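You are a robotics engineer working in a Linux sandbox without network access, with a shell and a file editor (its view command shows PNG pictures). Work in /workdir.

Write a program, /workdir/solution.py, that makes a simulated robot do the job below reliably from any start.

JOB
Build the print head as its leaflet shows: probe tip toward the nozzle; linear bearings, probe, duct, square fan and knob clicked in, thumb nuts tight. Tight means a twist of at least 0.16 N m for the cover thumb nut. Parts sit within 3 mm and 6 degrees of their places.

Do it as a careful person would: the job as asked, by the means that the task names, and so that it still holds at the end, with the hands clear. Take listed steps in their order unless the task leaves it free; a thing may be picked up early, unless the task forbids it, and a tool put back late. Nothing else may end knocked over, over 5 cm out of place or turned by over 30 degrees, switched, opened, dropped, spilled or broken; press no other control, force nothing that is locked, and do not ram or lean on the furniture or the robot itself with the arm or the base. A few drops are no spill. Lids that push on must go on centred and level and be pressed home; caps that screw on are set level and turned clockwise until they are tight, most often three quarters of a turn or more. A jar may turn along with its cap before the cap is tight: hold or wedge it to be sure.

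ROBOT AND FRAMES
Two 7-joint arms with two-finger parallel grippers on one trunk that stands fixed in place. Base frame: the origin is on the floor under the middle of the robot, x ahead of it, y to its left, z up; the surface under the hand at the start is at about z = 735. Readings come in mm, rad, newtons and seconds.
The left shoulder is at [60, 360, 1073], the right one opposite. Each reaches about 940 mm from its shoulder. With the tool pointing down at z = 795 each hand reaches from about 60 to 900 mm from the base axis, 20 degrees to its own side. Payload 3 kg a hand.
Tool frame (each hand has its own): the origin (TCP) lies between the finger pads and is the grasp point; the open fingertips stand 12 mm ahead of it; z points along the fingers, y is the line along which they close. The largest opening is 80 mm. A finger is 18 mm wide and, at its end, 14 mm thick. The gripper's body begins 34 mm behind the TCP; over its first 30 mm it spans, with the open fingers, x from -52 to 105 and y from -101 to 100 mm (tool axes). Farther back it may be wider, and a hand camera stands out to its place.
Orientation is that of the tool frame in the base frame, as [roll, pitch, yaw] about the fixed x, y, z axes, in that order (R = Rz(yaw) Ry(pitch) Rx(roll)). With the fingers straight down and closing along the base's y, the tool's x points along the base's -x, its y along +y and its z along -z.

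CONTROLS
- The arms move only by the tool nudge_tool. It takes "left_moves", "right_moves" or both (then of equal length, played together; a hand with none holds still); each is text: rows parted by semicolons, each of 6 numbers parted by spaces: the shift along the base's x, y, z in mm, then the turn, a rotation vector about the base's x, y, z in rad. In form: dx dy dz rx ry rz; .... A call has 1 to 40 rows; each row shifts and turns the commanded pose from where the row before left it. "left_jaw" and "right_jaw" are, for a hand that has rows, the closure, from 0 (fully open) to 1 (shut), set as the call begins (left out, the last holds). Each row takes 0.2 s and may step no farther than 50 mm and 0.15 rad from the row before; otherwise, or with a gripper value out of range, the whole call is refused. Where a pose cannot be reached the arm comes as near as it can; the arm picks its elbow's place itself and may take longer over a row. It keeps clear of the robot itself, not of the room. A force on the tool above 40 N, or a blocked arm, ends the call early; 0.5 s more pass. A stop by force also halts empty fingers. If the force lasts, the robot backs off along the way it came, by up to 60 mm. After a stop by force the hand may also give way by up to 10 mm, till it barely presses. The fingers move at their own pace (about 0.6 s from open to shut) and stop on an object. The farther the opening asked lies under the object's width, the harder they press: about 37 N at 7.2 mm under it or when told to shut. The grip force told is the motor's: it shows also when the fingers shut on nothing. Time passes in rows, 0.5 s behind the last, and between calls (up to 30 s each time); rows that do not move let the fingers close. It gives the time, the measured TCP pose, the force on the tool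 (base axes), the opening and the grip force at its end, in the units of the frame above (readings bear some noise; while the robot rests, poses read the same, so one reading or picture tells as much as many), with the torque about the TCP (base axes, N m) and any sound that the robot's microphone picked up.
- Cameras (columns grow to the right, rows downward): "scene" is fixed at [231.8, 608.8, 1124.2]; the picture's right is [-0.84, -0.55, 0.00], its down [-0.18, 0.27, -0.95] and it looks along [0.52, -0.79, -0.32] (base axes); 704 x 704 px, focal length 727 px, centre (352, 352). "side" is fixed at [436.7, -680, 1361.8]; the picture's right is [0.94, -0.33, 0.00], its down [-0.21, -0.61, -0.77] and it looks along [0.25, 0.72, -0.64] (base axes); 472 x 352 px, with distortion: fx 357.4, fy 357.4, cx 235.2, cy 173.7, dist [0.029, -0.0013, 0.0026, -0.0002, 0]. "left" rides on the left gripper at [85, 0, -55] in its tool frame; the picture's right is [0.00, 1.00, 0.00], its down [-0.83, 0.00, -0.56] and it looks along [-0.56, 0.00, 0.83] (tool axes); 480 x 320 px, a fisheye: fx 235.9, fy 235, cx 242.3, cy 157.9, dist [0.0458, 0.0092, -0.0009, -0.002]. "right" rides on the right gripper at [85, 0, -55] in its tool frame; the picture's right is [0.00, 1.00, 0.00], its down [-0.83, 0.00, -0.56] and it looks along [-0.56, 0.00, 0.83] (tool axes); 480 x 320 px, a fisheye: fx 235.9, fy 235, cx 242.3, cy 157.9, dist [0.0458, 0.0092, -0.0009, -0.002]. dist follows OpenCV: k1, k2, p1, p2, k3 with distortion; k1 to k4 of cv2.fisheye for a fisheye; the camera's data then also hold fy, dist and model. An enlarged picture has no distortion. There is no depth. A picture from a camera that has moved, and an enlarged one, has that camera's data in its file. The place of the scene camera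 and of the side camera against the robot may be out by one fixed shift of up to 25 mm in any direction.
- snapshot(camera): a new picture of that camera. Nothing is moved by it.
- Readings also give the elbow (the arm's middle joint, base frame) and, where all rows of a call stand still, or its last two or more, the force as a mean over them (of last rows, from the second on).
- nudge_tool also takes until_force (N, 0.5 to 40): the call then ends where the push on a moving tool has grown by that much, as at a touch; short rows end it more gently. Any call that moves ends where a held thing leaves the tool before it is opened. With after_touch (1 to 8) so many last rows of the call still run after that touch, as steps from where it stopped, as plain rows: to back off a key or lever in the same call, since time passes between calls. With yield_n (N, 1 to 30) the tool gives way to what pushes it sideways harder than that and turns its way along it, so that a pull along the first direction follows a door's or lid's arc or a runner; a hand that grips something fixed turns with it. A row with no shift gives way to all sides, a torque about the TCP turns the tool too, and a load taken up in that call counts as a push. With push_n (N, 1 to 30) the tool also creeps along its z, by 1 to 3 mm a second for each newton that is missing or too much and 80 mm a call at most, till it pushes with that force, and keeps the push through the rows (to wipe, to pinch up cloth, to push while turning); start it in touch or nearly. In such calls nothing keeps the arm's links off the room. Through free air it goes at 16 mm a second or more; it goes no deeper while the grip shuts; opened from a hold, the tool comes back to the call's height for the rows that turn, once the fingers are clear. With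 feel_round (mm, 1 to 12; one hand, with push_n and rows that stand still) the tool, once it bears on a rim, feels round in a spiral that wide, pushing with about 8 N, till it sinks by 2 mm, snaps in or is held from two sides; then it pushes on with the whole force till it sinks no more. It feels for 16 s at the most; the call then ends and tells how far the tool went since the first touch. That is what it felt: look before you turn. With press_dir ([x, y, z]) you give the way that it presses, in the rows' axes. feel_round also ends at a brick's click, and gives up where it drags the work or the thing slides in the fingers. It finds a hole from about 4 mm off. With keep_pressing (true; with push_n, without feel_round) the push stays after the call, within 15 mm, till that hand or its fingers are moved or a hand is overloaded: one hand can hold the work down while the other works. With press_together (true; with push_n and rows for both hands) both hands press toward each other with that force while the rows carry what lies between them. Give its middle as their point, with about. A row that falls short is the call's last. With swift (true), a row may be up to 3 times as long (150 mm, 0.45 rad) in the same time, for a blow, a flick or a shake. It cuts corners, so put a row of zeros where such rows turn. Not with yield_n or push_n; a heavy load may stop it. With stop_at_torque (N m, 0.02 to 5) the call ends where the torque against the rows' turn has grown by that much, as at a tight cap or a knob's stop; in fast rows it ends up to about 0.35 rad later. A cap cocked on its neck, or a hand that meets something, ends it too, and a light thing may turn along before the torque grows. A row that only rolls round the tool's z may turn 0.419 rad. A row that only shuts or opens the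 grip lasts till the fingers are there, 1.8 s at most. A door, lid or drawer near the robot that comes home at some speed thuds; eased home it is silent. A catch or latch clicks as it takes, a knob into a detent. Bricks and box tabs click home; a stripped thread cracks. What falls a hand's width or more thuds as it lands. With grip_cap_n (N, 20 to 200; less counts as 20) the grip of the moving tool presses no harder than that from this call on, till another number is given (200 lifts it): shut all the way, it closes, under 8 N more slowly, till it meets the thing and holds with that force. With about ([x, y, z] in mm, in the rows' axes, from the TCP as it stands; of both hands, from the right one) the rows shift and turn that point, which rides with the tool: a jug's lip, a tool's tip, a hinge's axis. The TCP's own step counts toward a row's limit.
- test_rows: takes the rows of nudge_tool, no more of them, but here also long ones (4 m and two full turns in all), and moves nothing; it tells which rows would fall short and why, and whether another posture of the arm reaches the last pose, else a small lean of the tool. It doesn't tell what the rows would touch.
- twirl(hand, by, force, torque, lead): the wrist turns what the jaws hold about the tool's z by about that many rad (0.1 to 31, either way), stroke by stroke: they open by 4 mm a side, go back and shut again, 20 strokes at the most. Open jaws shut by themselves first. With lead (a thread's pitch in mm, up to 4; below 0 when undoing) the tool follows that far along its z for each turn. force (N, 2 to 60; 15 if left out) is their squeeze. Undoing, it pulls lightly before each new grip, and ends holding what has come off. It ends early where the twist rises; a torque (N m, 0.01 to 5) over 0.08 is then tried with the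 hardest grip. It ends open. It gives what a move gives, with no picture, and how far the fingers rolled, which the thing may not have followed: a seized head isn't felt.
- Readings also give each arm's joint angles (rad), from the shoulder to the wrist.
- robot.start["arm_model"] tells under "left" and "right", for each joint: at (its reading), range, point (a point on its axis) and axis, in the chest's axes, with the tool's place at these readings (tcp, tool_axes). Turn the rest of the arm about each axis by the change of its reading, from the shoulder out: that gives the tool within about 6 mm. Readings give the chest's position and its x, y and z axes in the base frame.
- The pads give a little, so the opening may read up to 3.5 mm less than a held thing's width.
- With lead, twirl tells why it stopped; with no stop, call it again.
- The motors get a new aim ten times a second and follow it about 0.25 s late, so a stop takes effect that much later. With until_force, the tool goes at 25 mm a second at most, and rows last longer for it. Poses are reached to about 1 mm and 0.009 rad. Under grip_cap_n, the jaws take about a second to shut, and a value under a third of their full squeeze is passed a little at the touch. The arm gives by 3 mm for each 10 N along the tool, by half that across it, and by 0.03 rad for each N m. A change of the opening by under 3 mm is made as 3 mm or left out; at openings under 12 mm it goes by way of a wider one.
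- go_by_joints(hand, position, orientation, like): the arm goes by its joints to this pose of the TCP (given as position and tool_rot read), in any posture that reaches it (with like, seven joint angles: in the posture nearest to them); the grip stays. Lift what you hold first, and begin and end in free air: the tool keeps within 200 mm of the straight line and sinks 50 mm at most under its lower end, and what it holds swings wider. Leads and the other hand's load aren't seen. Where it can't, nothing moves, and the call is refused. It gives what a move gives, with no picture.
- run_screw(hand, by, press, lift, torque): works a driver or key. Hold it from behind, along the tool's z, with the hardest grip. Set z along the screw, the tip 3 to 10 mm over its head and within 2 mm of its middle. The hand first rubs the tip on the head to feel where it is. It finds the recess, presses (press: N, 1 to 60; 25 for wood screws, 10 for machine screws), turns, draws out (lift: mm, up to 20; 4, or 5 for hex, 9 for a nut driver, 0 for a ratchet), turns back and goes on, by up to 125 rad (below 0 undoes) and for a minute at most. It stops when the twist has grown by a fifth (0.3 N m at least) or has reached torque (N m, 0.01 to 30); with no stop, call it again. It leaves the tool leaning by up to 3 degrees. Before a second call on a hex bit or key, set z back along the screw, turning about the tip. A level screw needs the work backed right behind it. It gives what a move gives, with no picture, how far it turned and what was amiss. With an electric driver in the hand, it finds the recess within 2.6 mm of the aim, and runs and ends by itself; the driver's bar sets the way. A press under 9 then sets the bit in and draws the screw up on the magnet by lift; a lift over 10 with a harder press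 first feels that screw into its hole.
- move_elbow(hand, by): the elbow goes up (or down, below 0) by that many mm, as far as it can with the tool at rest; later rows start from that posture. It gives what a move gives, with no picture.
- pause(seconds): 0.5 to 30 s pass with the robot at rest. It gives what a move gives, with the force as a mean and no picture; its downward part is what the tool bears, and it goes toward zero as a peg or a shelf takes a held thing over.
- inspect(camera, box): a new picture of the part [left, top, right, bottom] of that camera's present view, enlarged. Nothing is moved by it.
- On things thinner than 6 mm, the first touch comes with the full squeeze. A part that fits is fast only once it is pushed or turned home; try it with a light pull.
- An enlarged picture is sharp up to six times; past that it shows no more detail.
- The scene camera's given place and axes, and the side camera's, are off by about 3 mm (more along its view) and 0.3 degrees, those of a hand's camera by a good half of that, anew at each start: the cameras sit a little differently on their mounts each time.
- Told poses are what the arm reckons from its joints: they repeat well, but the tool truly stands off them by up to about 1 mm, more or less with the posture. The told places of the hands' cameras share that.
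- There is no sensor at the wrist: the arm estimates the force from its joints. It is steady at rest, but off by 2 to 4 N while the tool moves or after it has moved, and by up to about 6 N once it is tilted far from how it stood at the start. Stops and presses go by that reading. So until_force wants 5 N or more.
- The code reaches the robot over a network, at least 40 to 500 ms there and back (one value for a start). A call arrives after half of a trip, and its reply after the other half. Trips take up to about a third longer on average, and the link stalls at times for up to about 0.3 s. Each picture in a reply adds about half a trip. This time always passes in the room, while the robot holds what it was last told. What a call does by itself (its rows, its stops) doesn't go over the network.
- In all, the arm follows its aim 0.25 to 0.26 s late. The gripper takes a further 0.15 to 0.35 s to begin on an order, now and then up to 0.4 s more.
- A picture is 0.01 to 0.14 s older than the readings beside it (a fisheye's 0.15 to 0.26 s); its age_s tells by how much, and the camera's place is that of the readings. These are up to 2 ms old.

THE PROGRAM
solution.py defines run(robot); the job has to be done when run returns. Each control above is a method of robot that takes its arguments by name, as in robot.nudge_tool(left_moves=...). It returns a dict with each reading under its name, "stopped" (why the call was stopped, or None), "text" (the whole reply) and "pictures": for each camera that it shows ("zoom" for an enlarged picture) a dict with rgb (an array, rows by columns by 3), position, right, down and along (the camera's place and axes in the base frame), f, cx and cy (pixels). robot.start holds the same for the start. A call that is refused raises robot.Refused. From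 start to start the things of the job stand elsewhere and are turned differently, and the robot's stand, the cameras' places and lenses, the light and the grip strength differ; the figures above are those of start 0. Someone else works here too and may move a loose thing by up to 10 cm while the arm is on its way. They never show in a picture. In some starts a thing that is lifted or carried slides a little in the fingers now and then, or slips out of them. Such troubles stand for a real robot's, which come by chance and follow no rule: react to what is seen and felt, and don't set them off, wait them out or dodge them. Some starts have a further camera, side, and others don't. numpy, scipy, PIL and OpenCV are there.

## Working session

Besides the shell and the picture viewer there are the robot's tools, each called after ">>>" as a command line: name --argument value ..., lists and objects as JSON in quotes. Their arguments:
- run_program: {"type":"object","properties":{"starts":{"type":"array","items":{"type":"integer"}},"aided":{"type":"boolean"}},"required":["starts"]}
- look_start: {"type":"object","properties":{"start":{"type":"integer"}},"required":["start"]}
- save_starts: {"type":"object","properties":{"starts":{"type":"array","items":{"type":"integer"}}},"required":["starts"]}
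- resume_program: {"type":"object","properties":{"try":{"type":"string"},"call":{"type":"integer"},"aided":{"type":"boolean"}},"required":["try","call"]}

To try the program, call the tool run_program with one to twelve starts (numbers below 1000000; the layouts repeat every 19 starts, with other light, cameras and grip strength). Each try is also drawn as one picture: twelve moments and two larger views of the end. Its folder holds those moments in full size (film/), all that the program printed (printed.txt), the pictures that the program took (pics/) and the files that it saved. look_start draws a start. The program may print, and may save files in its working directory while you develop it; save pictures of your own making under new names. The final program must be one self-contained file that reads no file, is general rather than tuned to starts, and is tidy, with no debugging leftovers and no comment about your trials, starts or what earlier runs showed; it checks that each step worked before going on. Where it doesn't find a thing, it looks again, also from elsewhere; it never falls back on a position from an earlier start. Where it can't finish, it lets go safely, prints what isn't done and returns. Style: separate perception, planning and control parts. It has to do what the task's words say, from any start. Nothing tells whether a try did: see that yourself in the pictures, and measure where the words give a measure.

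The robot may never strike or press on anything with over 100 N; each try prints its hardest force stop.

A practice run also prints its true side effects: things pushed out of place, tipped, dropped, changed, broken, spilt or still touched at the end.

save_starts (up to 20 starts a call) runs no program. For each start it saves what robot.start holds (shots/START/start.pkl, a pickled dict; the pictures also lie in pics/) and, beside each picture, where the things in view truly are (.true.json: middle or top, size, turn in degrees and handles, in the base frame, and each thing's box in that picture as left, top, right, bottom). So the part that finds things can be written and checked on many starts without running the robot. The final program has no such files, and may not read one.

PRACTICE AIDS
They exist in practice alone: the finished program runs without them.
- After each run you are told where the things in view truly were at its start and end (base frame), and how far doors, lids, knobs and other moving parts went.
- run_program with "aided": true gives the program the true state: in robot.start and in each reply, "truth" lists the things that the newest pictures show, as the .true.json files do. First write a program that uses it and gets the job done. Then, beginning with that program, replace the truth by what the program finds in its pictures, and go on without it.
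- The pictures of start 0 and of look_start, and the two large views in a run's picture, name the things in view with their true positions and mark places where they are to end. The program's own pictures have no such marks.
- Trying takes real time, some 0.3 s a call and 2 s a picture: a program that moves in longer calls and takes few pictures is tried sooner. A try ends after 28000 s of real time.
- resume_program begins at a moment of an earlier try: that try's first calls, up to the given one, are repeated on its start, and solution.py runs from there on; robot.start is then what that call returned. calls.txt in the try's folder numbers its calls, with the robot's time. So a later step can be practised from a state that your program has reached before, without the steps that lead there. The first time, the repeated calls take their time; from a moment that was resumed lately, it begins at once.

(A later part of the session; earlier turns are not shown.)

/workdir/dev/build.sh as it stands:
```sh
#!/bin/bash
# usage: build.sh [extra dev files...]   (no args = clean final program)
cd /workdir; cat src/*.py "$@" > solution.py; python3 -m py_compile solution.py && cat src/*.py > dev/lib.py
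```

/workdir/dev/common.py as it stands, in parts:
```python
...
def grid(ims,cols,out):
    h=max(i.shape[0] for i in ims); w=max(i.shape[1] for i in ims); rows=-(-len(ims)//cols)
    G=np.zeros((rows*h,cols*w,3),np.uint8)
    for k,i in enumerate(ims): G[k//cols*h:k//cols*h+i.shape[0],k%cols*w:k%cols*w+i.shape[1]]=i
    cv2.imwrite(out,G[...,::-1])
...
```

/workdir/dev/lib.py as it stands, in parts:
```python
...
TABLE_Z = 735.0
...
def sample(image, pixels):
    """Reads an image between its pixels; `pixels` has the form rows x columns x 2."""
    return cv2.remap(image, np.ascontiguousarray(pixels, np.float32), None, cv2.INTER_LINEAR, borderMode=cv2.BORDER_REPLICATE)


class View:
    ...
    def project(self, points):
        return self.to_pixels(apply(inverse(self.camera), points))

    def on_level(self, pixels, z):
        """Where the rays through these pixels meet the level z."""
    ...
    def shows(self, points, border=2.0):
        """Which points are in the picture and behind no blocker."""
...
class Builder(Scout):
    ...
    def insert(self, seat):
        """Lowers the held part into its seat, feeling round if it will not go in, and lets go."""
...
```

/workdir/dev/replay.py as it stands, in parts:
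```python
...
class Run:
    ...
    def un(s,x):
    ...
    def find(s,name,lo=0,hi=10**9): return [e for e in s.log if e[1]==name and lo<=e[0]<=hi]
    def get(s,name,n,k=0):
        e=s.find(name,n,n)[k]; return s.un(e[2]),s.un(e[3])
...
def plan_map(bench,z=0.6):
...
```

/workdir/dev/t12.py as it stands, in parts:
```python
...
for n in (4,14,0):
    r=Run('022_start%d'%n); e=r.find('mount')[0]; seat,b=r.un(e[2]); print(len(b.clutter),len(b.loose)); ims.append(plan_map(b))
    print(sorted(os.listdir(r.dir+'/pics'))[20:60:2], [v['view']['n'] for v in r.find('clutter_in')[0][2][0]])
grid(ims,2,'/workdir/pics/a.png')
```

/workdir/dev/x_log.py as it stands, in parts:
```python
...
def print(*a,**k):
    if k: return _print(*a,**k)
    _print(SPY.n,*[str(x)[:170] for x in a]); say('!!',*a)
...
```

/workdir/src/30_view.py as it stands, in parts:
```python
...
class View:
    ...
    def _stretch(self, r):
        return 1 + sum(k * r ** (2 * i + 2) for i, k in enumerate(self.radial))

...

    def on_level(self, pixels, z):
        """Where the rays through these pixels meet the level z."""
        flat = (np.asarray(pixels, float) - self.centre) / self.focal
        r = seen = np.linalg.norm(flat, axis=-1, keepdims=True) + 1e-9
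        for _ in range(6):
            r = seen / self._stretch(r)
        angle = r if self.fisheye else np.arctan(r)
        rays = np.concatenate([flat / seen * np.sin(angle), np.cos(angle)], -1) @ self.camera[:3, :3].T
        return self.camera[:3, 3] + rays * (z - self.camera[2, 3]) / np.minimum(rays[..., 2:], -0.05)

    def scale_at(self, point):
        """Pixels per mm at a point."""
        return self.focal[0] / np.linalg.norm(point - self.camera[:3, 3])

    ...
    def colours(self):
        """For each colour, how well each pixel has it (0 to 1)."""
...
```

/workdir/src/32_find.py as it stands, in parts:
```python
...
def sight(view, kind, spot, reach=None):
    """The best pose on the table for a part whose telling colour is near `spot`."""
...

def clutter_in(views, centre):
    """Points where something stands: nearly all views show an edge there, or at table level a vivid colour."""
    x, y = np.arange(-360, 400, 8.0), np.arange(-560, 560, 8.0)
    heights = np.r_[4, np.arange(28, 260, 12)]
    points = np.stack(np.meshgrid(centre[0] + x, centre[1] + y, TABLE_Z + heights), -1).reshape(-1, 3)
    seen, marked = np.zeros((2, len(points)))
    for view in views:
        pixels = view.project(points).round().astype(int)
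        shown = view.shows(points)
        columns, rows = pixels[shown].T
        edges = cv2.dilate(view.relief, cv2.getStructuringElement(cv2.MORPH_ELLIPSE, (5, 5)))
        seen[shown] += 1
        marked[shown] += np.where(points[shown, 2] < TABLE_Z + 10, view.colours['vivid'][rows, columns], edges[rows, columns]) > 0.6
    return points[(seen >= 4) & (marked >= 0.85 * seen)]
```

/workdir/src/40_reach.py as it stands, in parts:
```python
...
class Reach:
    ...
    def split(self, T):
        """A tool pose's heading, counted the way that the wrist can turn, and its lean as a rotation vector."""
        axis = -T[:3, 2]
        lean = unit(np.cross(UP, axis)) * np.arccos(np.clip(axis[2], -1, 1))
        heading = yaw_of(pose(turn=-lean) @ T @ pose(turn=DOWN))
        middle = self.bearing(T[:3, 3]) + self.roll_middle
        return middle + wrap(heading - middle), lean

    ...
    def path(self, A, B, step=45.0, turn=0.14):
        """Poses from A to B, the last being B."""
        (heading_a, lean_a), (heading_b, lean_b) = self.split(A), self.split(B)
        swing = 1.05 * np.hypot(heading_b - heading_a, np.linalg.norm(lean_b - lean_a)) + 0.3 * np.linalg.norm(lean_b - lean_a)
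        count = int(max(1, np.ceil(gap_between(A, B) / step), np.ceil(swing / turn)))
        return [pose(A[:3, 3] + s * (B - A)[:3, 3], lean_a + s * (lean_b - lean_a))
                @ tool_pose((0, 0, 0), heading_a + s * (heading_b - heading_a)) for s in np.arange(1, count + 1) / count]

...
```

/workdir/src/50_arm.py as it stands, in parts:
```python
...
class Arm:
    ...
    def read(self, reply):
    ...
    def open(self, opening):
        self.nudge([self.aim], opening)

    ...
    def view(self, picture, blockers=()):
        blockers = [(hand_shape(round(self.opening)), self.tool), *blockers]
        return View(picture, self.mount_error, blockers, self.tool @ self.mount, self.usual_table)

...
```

View /workdir/pics/a.png

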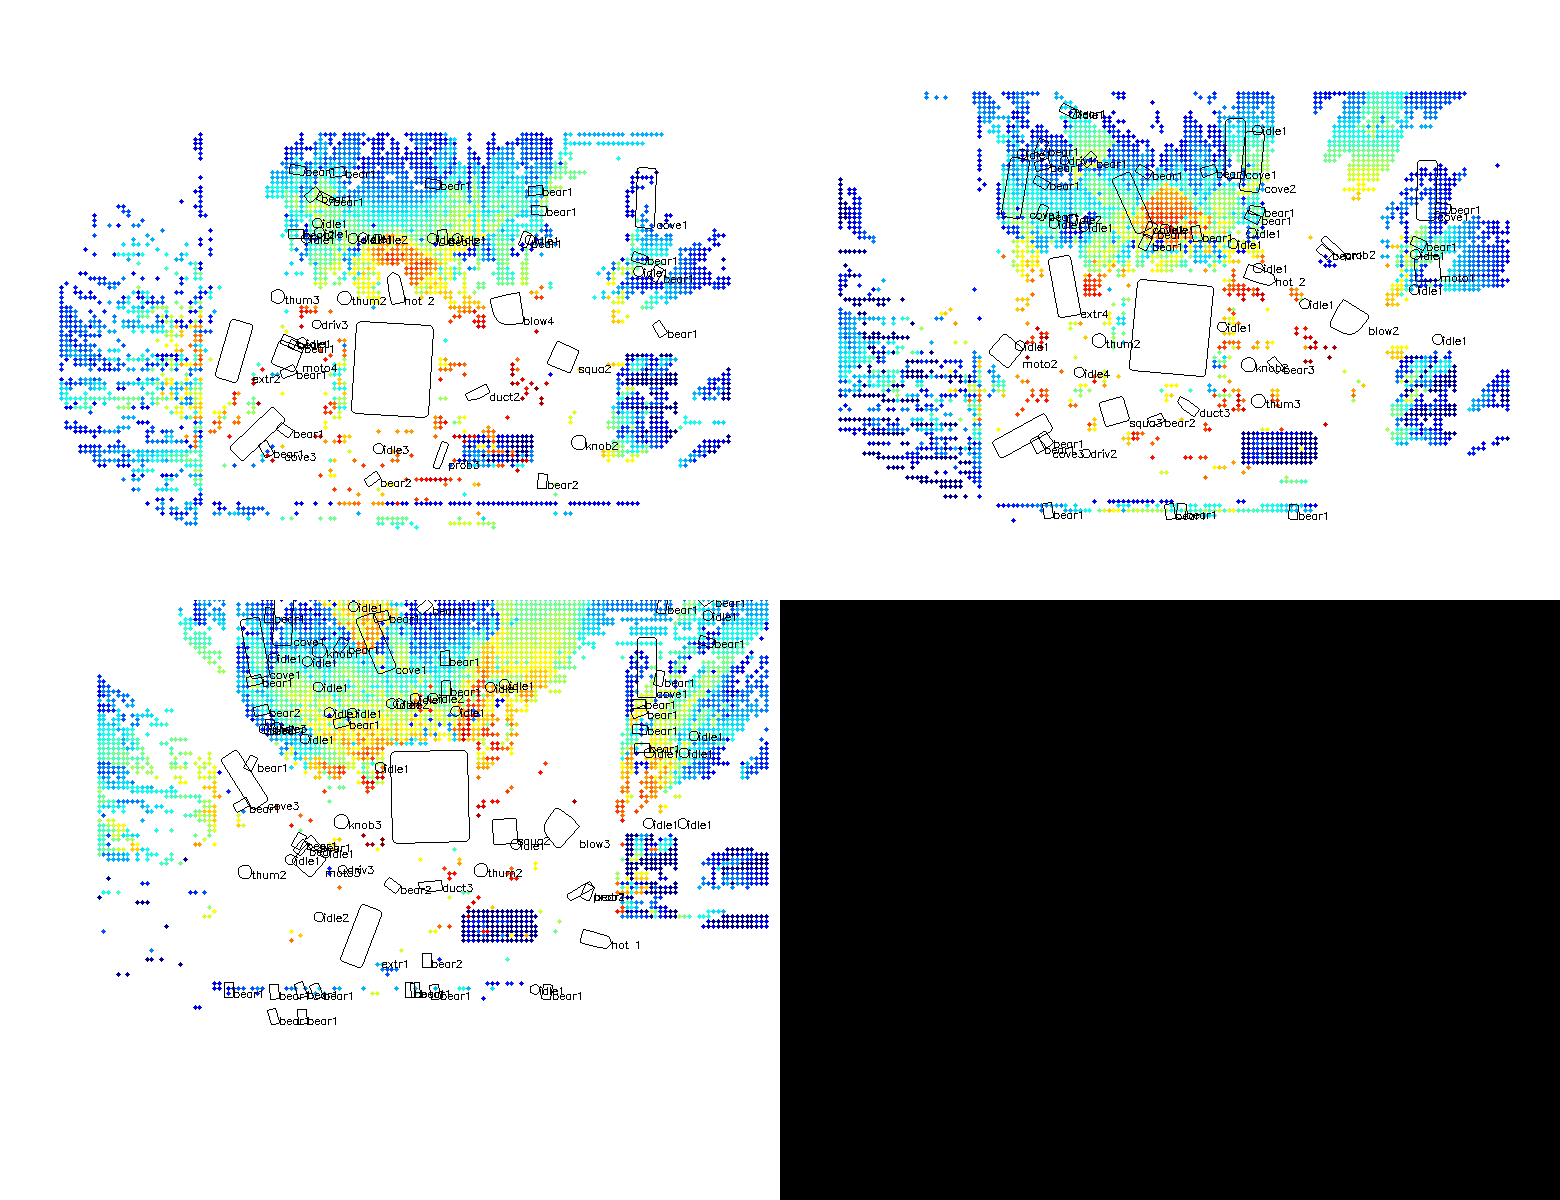

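```bash
cd /workdir && cat > dev/t13.py <<'EOF'
from replay import *
def pattern(view):
    grey=np.log(view.image.mean(2)+5)
    fine=grey-cv2.GaussianBlur(grey,(0,0),3)
    return fine/np.sqrt(cv2.GaussianBlur(fine**2,(0,0),4)+(3*np.median(np.abs(fine)))**2)
def sweep(views,centre):
    x, y = np.arange(-360, 400, 2.0), np.arange(-560, 560, 2.0)
    heights=np.arange(0,280,4.)
    pats=[]
    for v in views:
        px=np.stack(np.meshgrid(np.arange(2,v.size[0],4),np.arange(2,v.size[1],4)),-1)
        ok=v.shows(v.on_level(px.reshape(-1,2),TABLE_Z)).reshape(px.shape[:2])
        ok=cv2.resize(cv2.erode(np.uint8(ok),np.ones((3,3)),borderValue=0),tuple(v.size)).astype(np.float32)
        pats.append(np.dstack([pattern(v)*ok,ok]))
    coarse=np.stack(np.meshgrid(centre[0]+x[::10]+9,centre[1]+y[::10]+9),-1)
    out=[]
    for h in heights:
        pts=np.insert(coarse,2,TABLE_Z+h,axis=2)
        S=np.array([sample(p,cv2.resize(np.float32(v.project(pts)),None,fx=10,fy=10)) for v,p in zip(views,pats)])
        g,n=S[...,0],S[...,1].sum(0)
        out.append(cv2.GaussianBlur((g.sum(0)**2-(g*g).sum(0))/np.maximum(n*(n-1),9),(0,0),2.5)[::3,::3])
    return np.array(out),centre[0]+x[::3],centre[1]+y[::3],heights
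ims=[]
for n in (4,14,0):
    r=Run('022_start%d'%n); seat,b=r.un(r.find('mount')[0][2]); (views,c),_=r.get('clutter_in',64)
    t=time.time(); V,x,y,H=sweep(views,c); print(time.time()-t)
    best=V.max(0); h=H[V.argmax(0)]
    j,i=np.nonzero((best>0.25)&(h>8)); b.clutter=np.c_[x[i],y[j],h[j,i]+TABLE_Z]; b.loose=[p for p in b.loose if p.views>1]
    ims+= [plan_map(b)]
ims.append(np.clip(cv2.resize(views[3].image,(780,520)),0,255).astype(np.uint8))
grid(ims,2,'/workdir/pics/a.png')
EOF
cd dev && python3 t13.py
```

```text
Traceback (most recent call last):
  File "/workdir/dev/t13.py", line 25, in <module>
    r=Run('022_start%d'%n); seat,b=r.un(r.find('mount')[0][2]); (views,c),_=r.get('clutter_in',64)
                                                                            ~~~~~^^^^^^^^^^^^^^^^^
  File "/workdir/dev/replay.py", line 24, in get
    e=s.find(name,n,n)[k]; return s.un(e[2]),s.un(e[3])
                                  ~~~~^^^^^^
  File "/workdir/dev/replay.py", line 20, in un
    if isinstance(x,list): return [s.un(y) for y in x]
                                   ~~~~^^^
  File "/workdir/dev/replay.py", line 20, in un
    if isinstance(x,list): return [s.un(y) for y in x]
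                                   ~~~~^^^
  File "/workdir/dev/replay.py", line 11, in un
    p=dict(x['view']); p['rgb']=s.rgb(p['n']); v=View(p,x['err'],s.un(x['blockers']),x['told'],x['usual']); v.n=p['n']; return v
                                ~~~~~^^^^^^^^
  File "/workdir/dev/replay.py", line 8, in rgb
    fs=glob.glob(s.dir+'/pics/%03d_*.png'%(n+1)); return cv2.imread(fs[0])[...,::-1]
                                                                    ~~^^^
IndexError: list index out of range
```

View /workdir/pics/a.png

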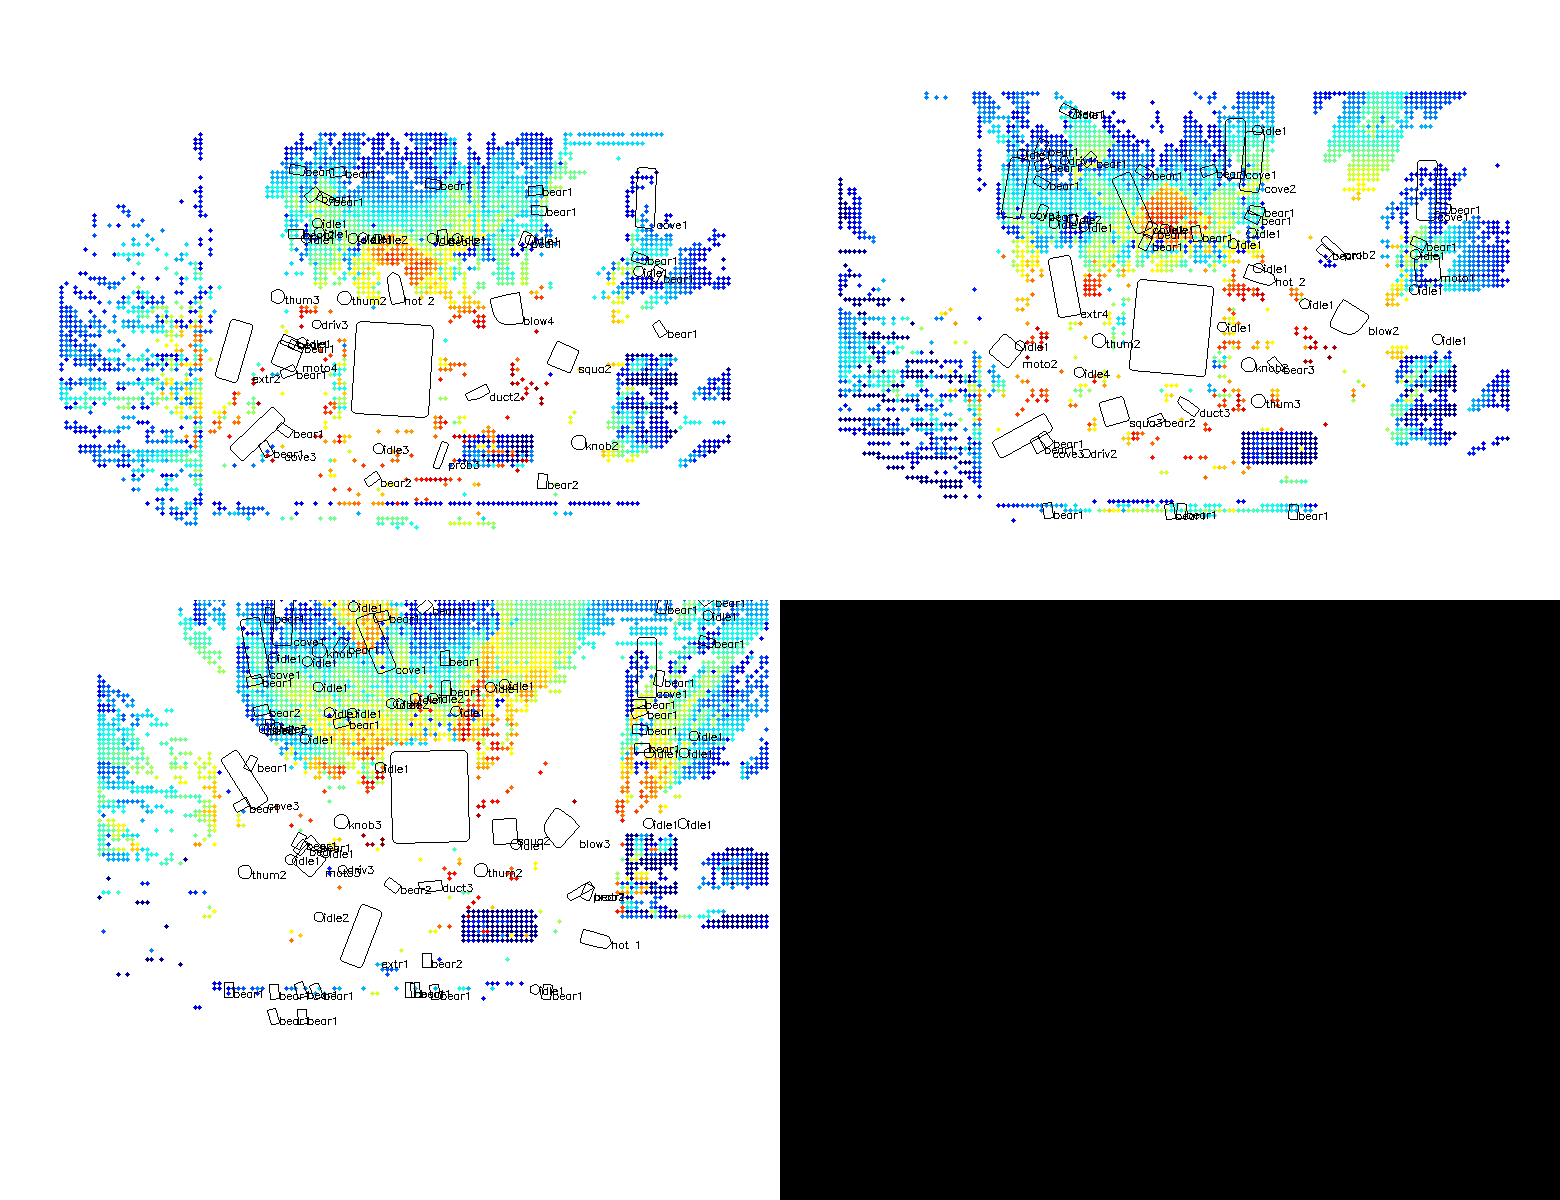

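```bash
cd /workdir && for s in 4 14 0; do ls runs/022_start$s/pics | grep png | tr '\n' ' ' | sed 's/.png//g; s/_zoom/z/g'; echo; done; sed -n 1,8p runs/022_start4/calls.txt | cut -c1-150; cat runs/022_start4/pics/005_zoom.json; grep -c 'inspect\|snapshot' runs/022_start4/calls2.txt
```

```text
000_left 000_right 000_scene 000_side 005z 007z 010z 012z 015z 016z 021z 024z 026z 029z 031z 032z 035z 036_right 038z 039_right 042z 043_right 046z 047_right 050z 051_right 054z 055_right 060z 061_left 064z 065_left 067z 069_left 072z 073_left 075z 076_left 079z 080_left 083z 086z 092z 093z 096z 097z 104z 110z 113z 116z 122z 123z 125z 126z 135z 140z 143z 149z 150z 152z 153z 162z 167z 170z 176z 177z 179z 180z 191z 196z 200z 205z 207z 209z 210z 217z 222z 225z 231z 232z 234z 235z 243z 248z 251z 256z 257z 259z 260z 269z 274z 277z 282z 283z 285z 286z 294z 299z 302z 307z 308z 310z 311z 320z 324z 327z 333z 334z 336z 337z 345z 
000_left 000_right 000_scene 000_side 005z 007z 009z 012z 014z 015z 020z 023z 025z 028z 030z 031z 034z 035_right 037z 038_right 041z 042_right 044z 045_right 048z 049_right 052z 053_right 058z 059_left 061z 062_left 065z 066_left 069z 070_left 072z 073_left 076z 077_left 083z 086z 093z 094z 096z 097z 106z 113z 115z 123z 126z 136z 139z 142z 148z 149z 151z 152z 161z 171z 173z 176z 182z 183z 185z 186z 193z 195z 198z 204z 205z 207z 208z 219z 222z 225z 230z 231z 233z 234z 242z 
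000_left 000_right 000_scene 000_side 005z 007z 009z 012z 014z 015z 021z 024z 026z 029z 031z 032z 035z 036_right 038z 039_right 042z 043_right 045z 046_right 049z 050_right 052z 053_right 056z 057_right 060z 061_right 063z 064_right 070z 071_left 074z 075_left 077z 078_left 085z 088z 095z 096z 098z 099z 107z 115z 
1 0.9 s nudge_tool
2 3.8 s nudge_tool
3 6.3 s nudge_tool
4 6.7 s inspect
5 9.2 s nudge_tool
6 9.5 s inspect
7 12.5 s nudge_tool
8 12.8 s inspect
{"position": [380.0, 86.0, 1105.4], "right": [0.6486, 0.7612, 0.0037], "down": [0.7264, -0.6204, 0.2956], "along": [0.2274, -0.189, -0.9553], "f": 357.0, "cx": 240.4, "cy": 241.9, "age_s": 0.186}107
```

```bash
cd /workdir && python3 - <<'EOF'
s=open('dev/replay.py').read()
s=s.replace("""        fs=glob.glob(s.dir+'/pics/%03d_*.png'%(n+1)); return cv2.imread(fs[0])[...,::-1]""","""        fs=sorted((f for f in glob.glob(s.dir+'/pics/*.png') if '/000_' not in f[len(s.dir):]),key=lambda f:int(os.path.basename(f).split('_')[0]))
        ns=[int(l.split()[0]) for l in open(s.dir+'/calls2.txt') if ' inspe' in l or ' snaps' in l]
        return cv2.imread(fs[ns.index(n)])[...,::-1]""")
open('dev/replay.py','w').write(s)
EOF
cd dev && python3 t13.py
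```

```text
2.188829183578491
2.03944730758667
2.0057613849639893
```

View /workdir/pics/a.png

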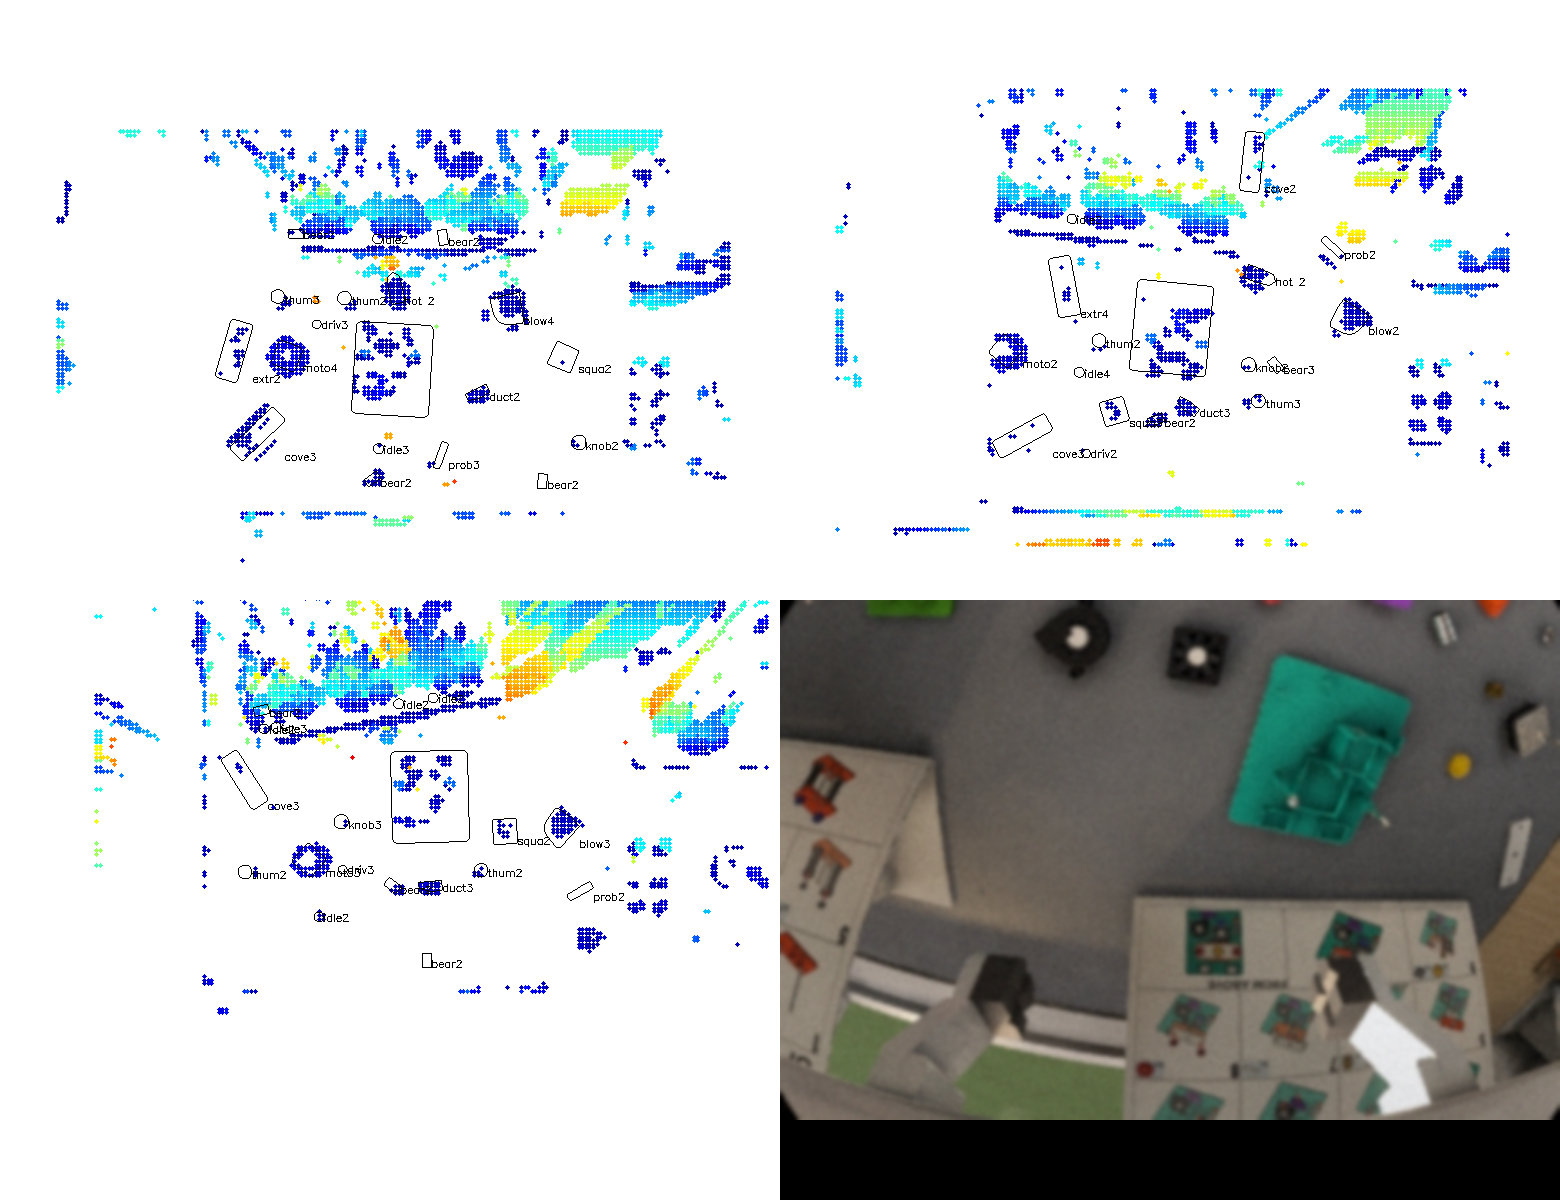

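```bash
cd /workdir && python3 - <<'EOF'
s=open('src/32_find.py').read()
i=s.index('def clutter_in')
s=s[:i]+'''def fine_pattern(view):
    """Three layers: where the picture shows the room, its fine detail at an even contrast, and where it shows bare table."""
    pixels = np.stack(np.meshgrid(*(np.arange(2, side, 4) for side in view.size)), -1)
    free = view.shows(view.camera[:3, 3] + 400 * view.rays(pixels.reshape(-1, 2))).reshape(pixels.shape[:2])
    free &= np.linalg.norm((pixels - view.centre) / view.size, axis=2) < 0.56
    free = cv2.resize(cv2.erode(np.uint8(free), np.ones((7, 7))), tuple(view.size))
    grey = np.log(view.image.mean(2) + 5)
    fine = grey - cv2.GaussianBlur(grey, (0, 0), 3)
    fine /= np.sqrt(cv2.GaussianBlur(fine ** 2, (0, 0), 4) + (3 * np.median(np.abs(fine))) ** 2 + 1e-6)
    return np.dstack([free, fine * free, view.colours['table'] * free]).astype(np.float32)


def clutter_in(views, centre):
    """Points on whatever stands on the table, each at the height at which wide views from many places agree."""
    patterns = [fine_pattern(view) for view in views]
    grid = np.stack(np.meshgrid(np.arange(-360, 400, 20), np.arange(-560, 560, 20)), -1) + centre[:2]

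    def layers_at(height):
        points = np.insert(grid, 2, TABLE_Z + height, axis=2)
        maps = [cv2.resize(np.float32(view.project(points)), None, fx=10, fy=10) for view in views]
        return np.moveaxis([sample(pattern, pixels) for pattern, pixels in zip(patterns, maps)], 3, 0)

    def agreement(height):
        shown, fine, _ = layers_at(height)
        pairs = np.maximum(shown.sum(0) * (shown.sum(0) - 1), 9)
        return cv2.GaussianBlur((fine.sum(0) ** 2 - (fine ** 2).sum(0)) / pairs, (0, 0), 2.5)[::3, ::3]

    heights = np.arange(0, 280, 4.0)
    match = np.array([agreement(height) for height in heights])
    shown, _, table = layers_at(0).sum(1)[:, ::3, ::3]
    bare = table / np.maximum(shown, 1)
    height = np.where(match.max(0) > 0.25, heights[match.argmax(0)], 0)
    points = np.dstack([cv2.resize(grid, None, fx=10, fy=10)[::3, ::3], TABLE_Z + height])
    return points[bare < np.where(height > 8, 0.6, 0.15)]


'''
open('src/32_find.py','w').write(s)
s=open('src/30_view.py').read()
old=s[s.index('    def on_level'):s.index('    def scale_at')]
new='''    def rays(self, pixels):
        flat = (np.asarray(pixels, float) - self.centre) / self.focal
        r = seen = np.linalg.norm(flat, axis=-1, keepdims=True) + 1e-9
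        for _ in range(6):
            r = seen / self._stretch(r)
        angle = r if self.fisheye else np.arctan(r)
        return np.concatenate([flat / seen * np.sin(angle), np.cos(angle)], -1) @ self.camera[:3, :3].T

    def on_level(self, pixels, z):
        """Where the rays through these pixels meet the level z."""
        rays = self.rays(pixels)
        return self.camera[:3, 3] + rays * (z - self.camera[2, 3]) / np.minimum(rays[..., 2:], -0.05)

'''
open('src/30_view.py','w').write(s.replace(old,new))
EOF
dev/build.sh dev/x_log.py; cat > dev/t13.py <<'EOF'
from replay import *
ims=[]
for name in sys.argv[1:]:
    r=Run(name); seat,b=r.un(r.find('mount')[0][2]); (views,c),_=r.get('clutter_in',r.find('clutter_in')[0][0])
    t=time.time(); b.clutter=clutter_in(views,c); print(time.time()-t,len(b.clutter))
    b.loose=[p for p in b.loose if p.views>1]
    ims+= [plan_map(b)]
p=fine_pattern(views[3]); ims.append(np.clip(cv2.resize(views[3].image*(0.4+p[...,:1])+p[...,2:]*(0,0,80),(780,520)),0,255).astype(np.uint8))
grid(ims,2,'/workdir/pics/a.png')
EOF
cd dev; python3 t13.py 022_start4 022_start14 022_start0
```

```text
4.362427234649658 8471
4.094808101654053 8029
3.969923973083496 6837
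```

View /workdir/pics/a.png

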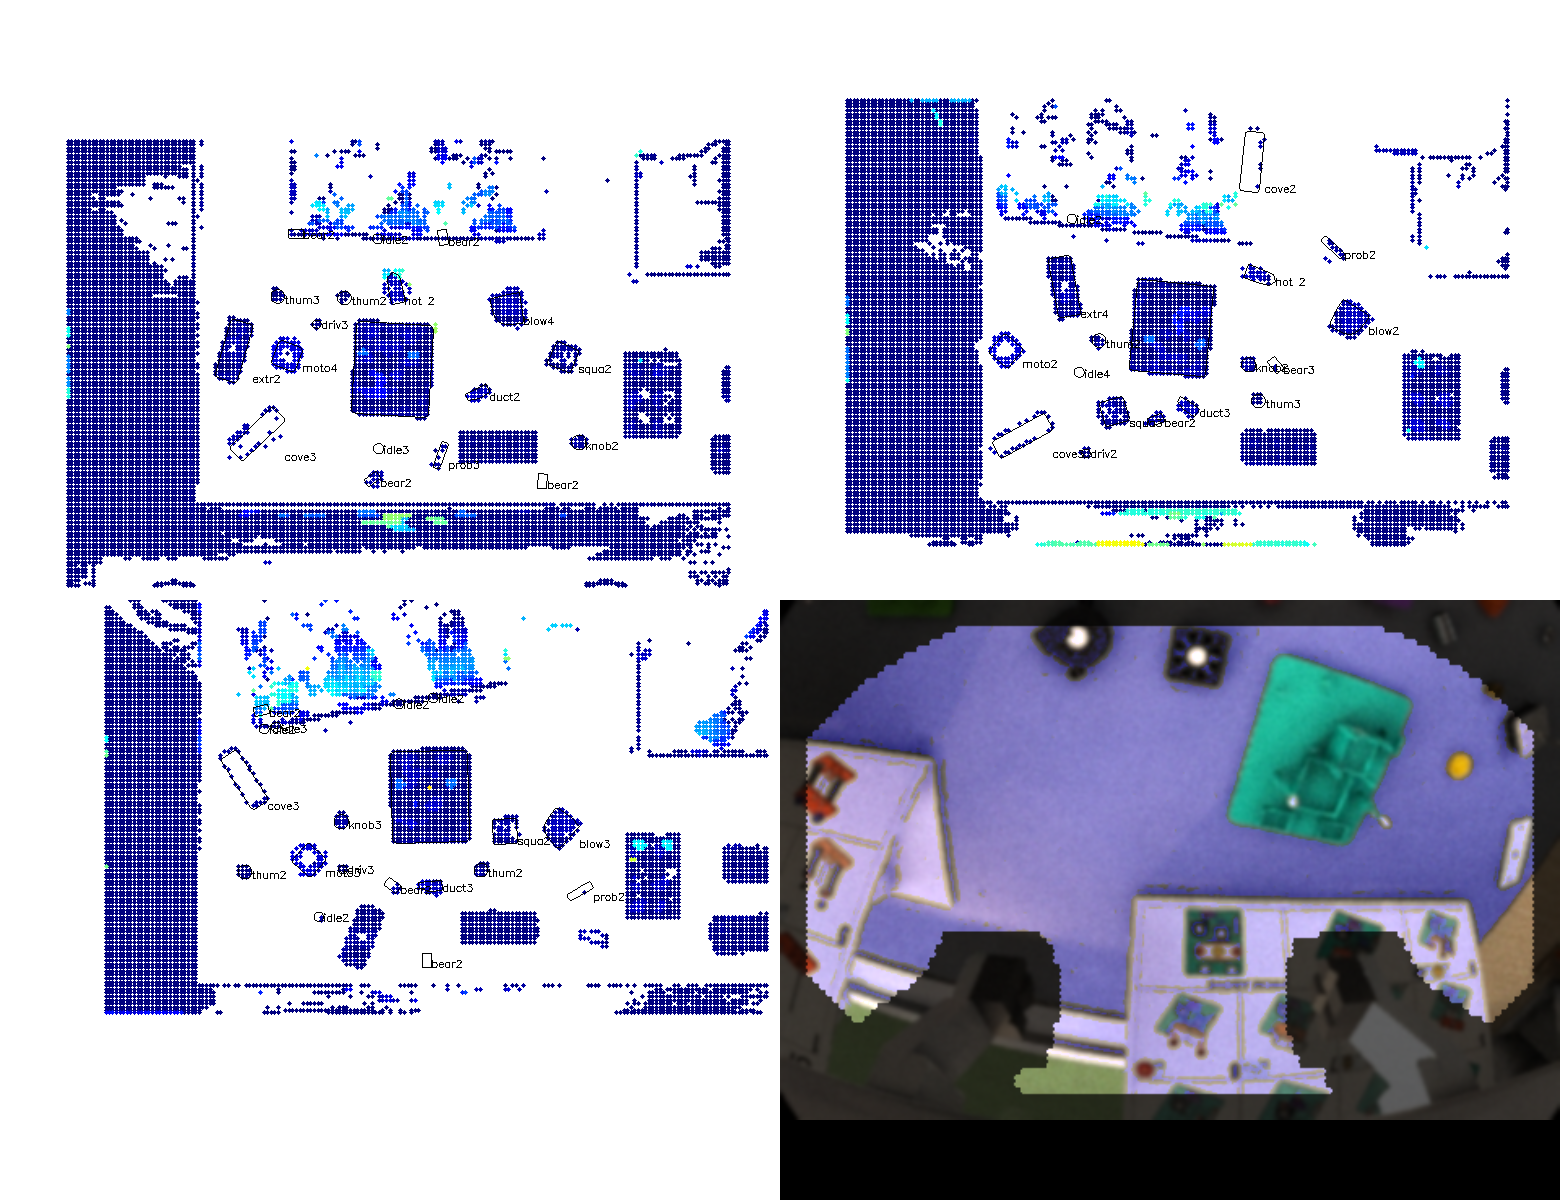

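```bash
cd /workdir && python3 - <<'EOF'
s=open('src/32_find.py').read()
i=s.index("    heights = np.arange(0, 280, 4.0)")
s=s[:i]+'''    heights = np.arange(0, 280, 4.0)
    match = np.array([agreement(height).ravel() for height in heights])
    best, height = match.max(0), heights[match.argmax(0)]
    places = cv2.resize(grid, None, fx=10, fy=10)[::3, ::3].reshape(-1, 2)
    height[(best < 0.22) | outshone(views, np.c_[places, TABLE_Z + height], best)] = 0
    shown, _, table = layers_at(0).sum(1)[:, ::3, ::3].reshape(3, -1)
    return np.c_[places, TABLE_Z + height][(height > 12) | (table <= 0.15 * shown)]


def outshone(views, points, merits):
    """Which points have, in most views, a much better one on their line of sight."""
    votes = np.zeros(len(points))
    for view in views:
        shown = view.shows(points)
        columns, rows = view.project(points[shown]).round().astype(int).T
        best = np.zeros(view.size[::-1], np.float32)
        np.maximum.at(best, (rows, columns), merits[shown])
        votes[shown] += np.sign(cv2.dilate(best, np.ones((5, 5)))[rows, columns] - 1.25 * merits[shown])
    return votes >= 0


'''
s=s.replace("np.ones((7, 7))), tuple(view.size))","np.ones((5, 5))), tuple(view.size))")
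s=s.replace("view.rays(pixels.reshape(-1, 2))).reshape","view.rays(pixels.reshape(-1, 2)), 0).reshape").replace("axis=2) < 0.56","axis=2) < 0.62")
open('src/32_find.py','w').write(s)
EOF
dev/build.sh dev/x_log.py; cd dev; python3 t13.py 022_start4 022_start14 022_start0
```

```text
5.380125522613525 4439
4.598846912384033 4471
4.893177509307861 3973
```

View /workdir/pics/a.png

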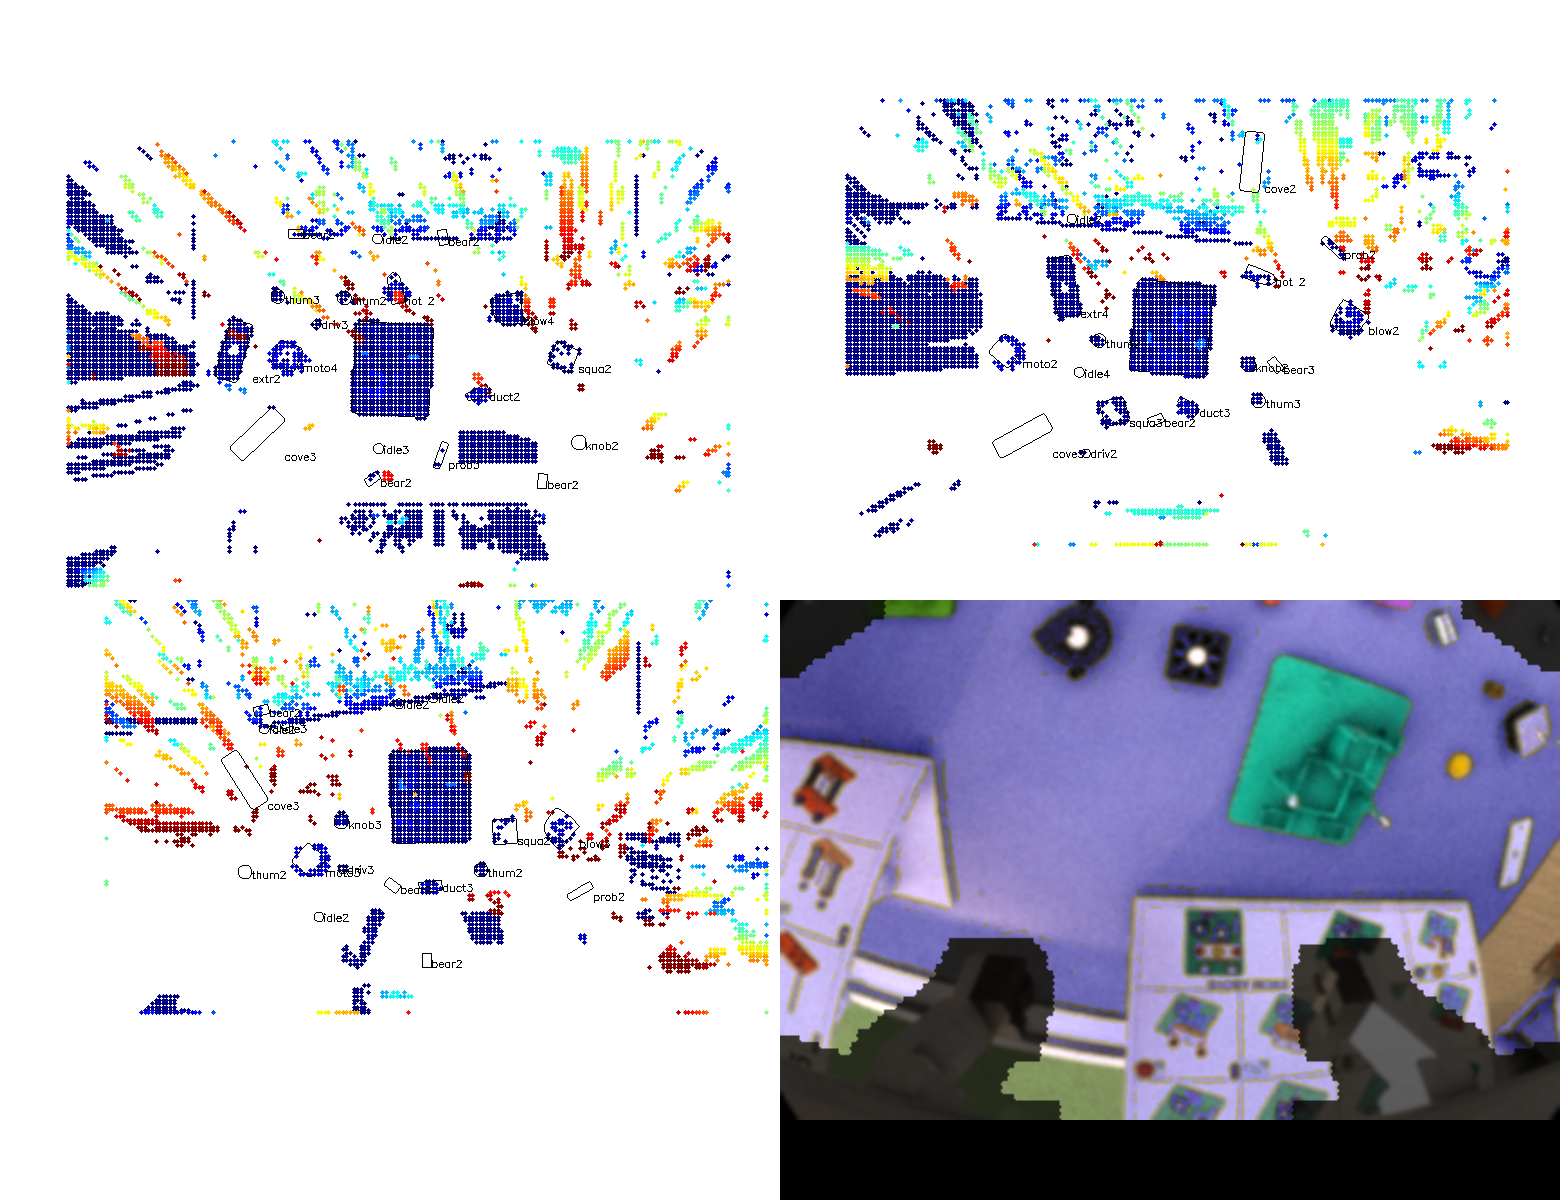

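```bash
cd /workdir && sed -i 's/view.rays(pixels.reshape(-1, 2)), 0).reshape/view.rays(pixels.reshape(-1, 2))).reshape/; s/axis=2) < 0.62/axis=2) < 0.6/' src/32_find.py && dev/build.sh dev/x_log.py; cd dev; sed -i '/^p=fine_pattern/d; s/grid(ims,2/grid([i[:500,150:] for i in ims],3/' t13.py; python3 t13.py 022_start4 022_start14 022_start0
```

```text
4.411617040634155 8470
4.237438201904297 8126
4.257779359817505 7002
```

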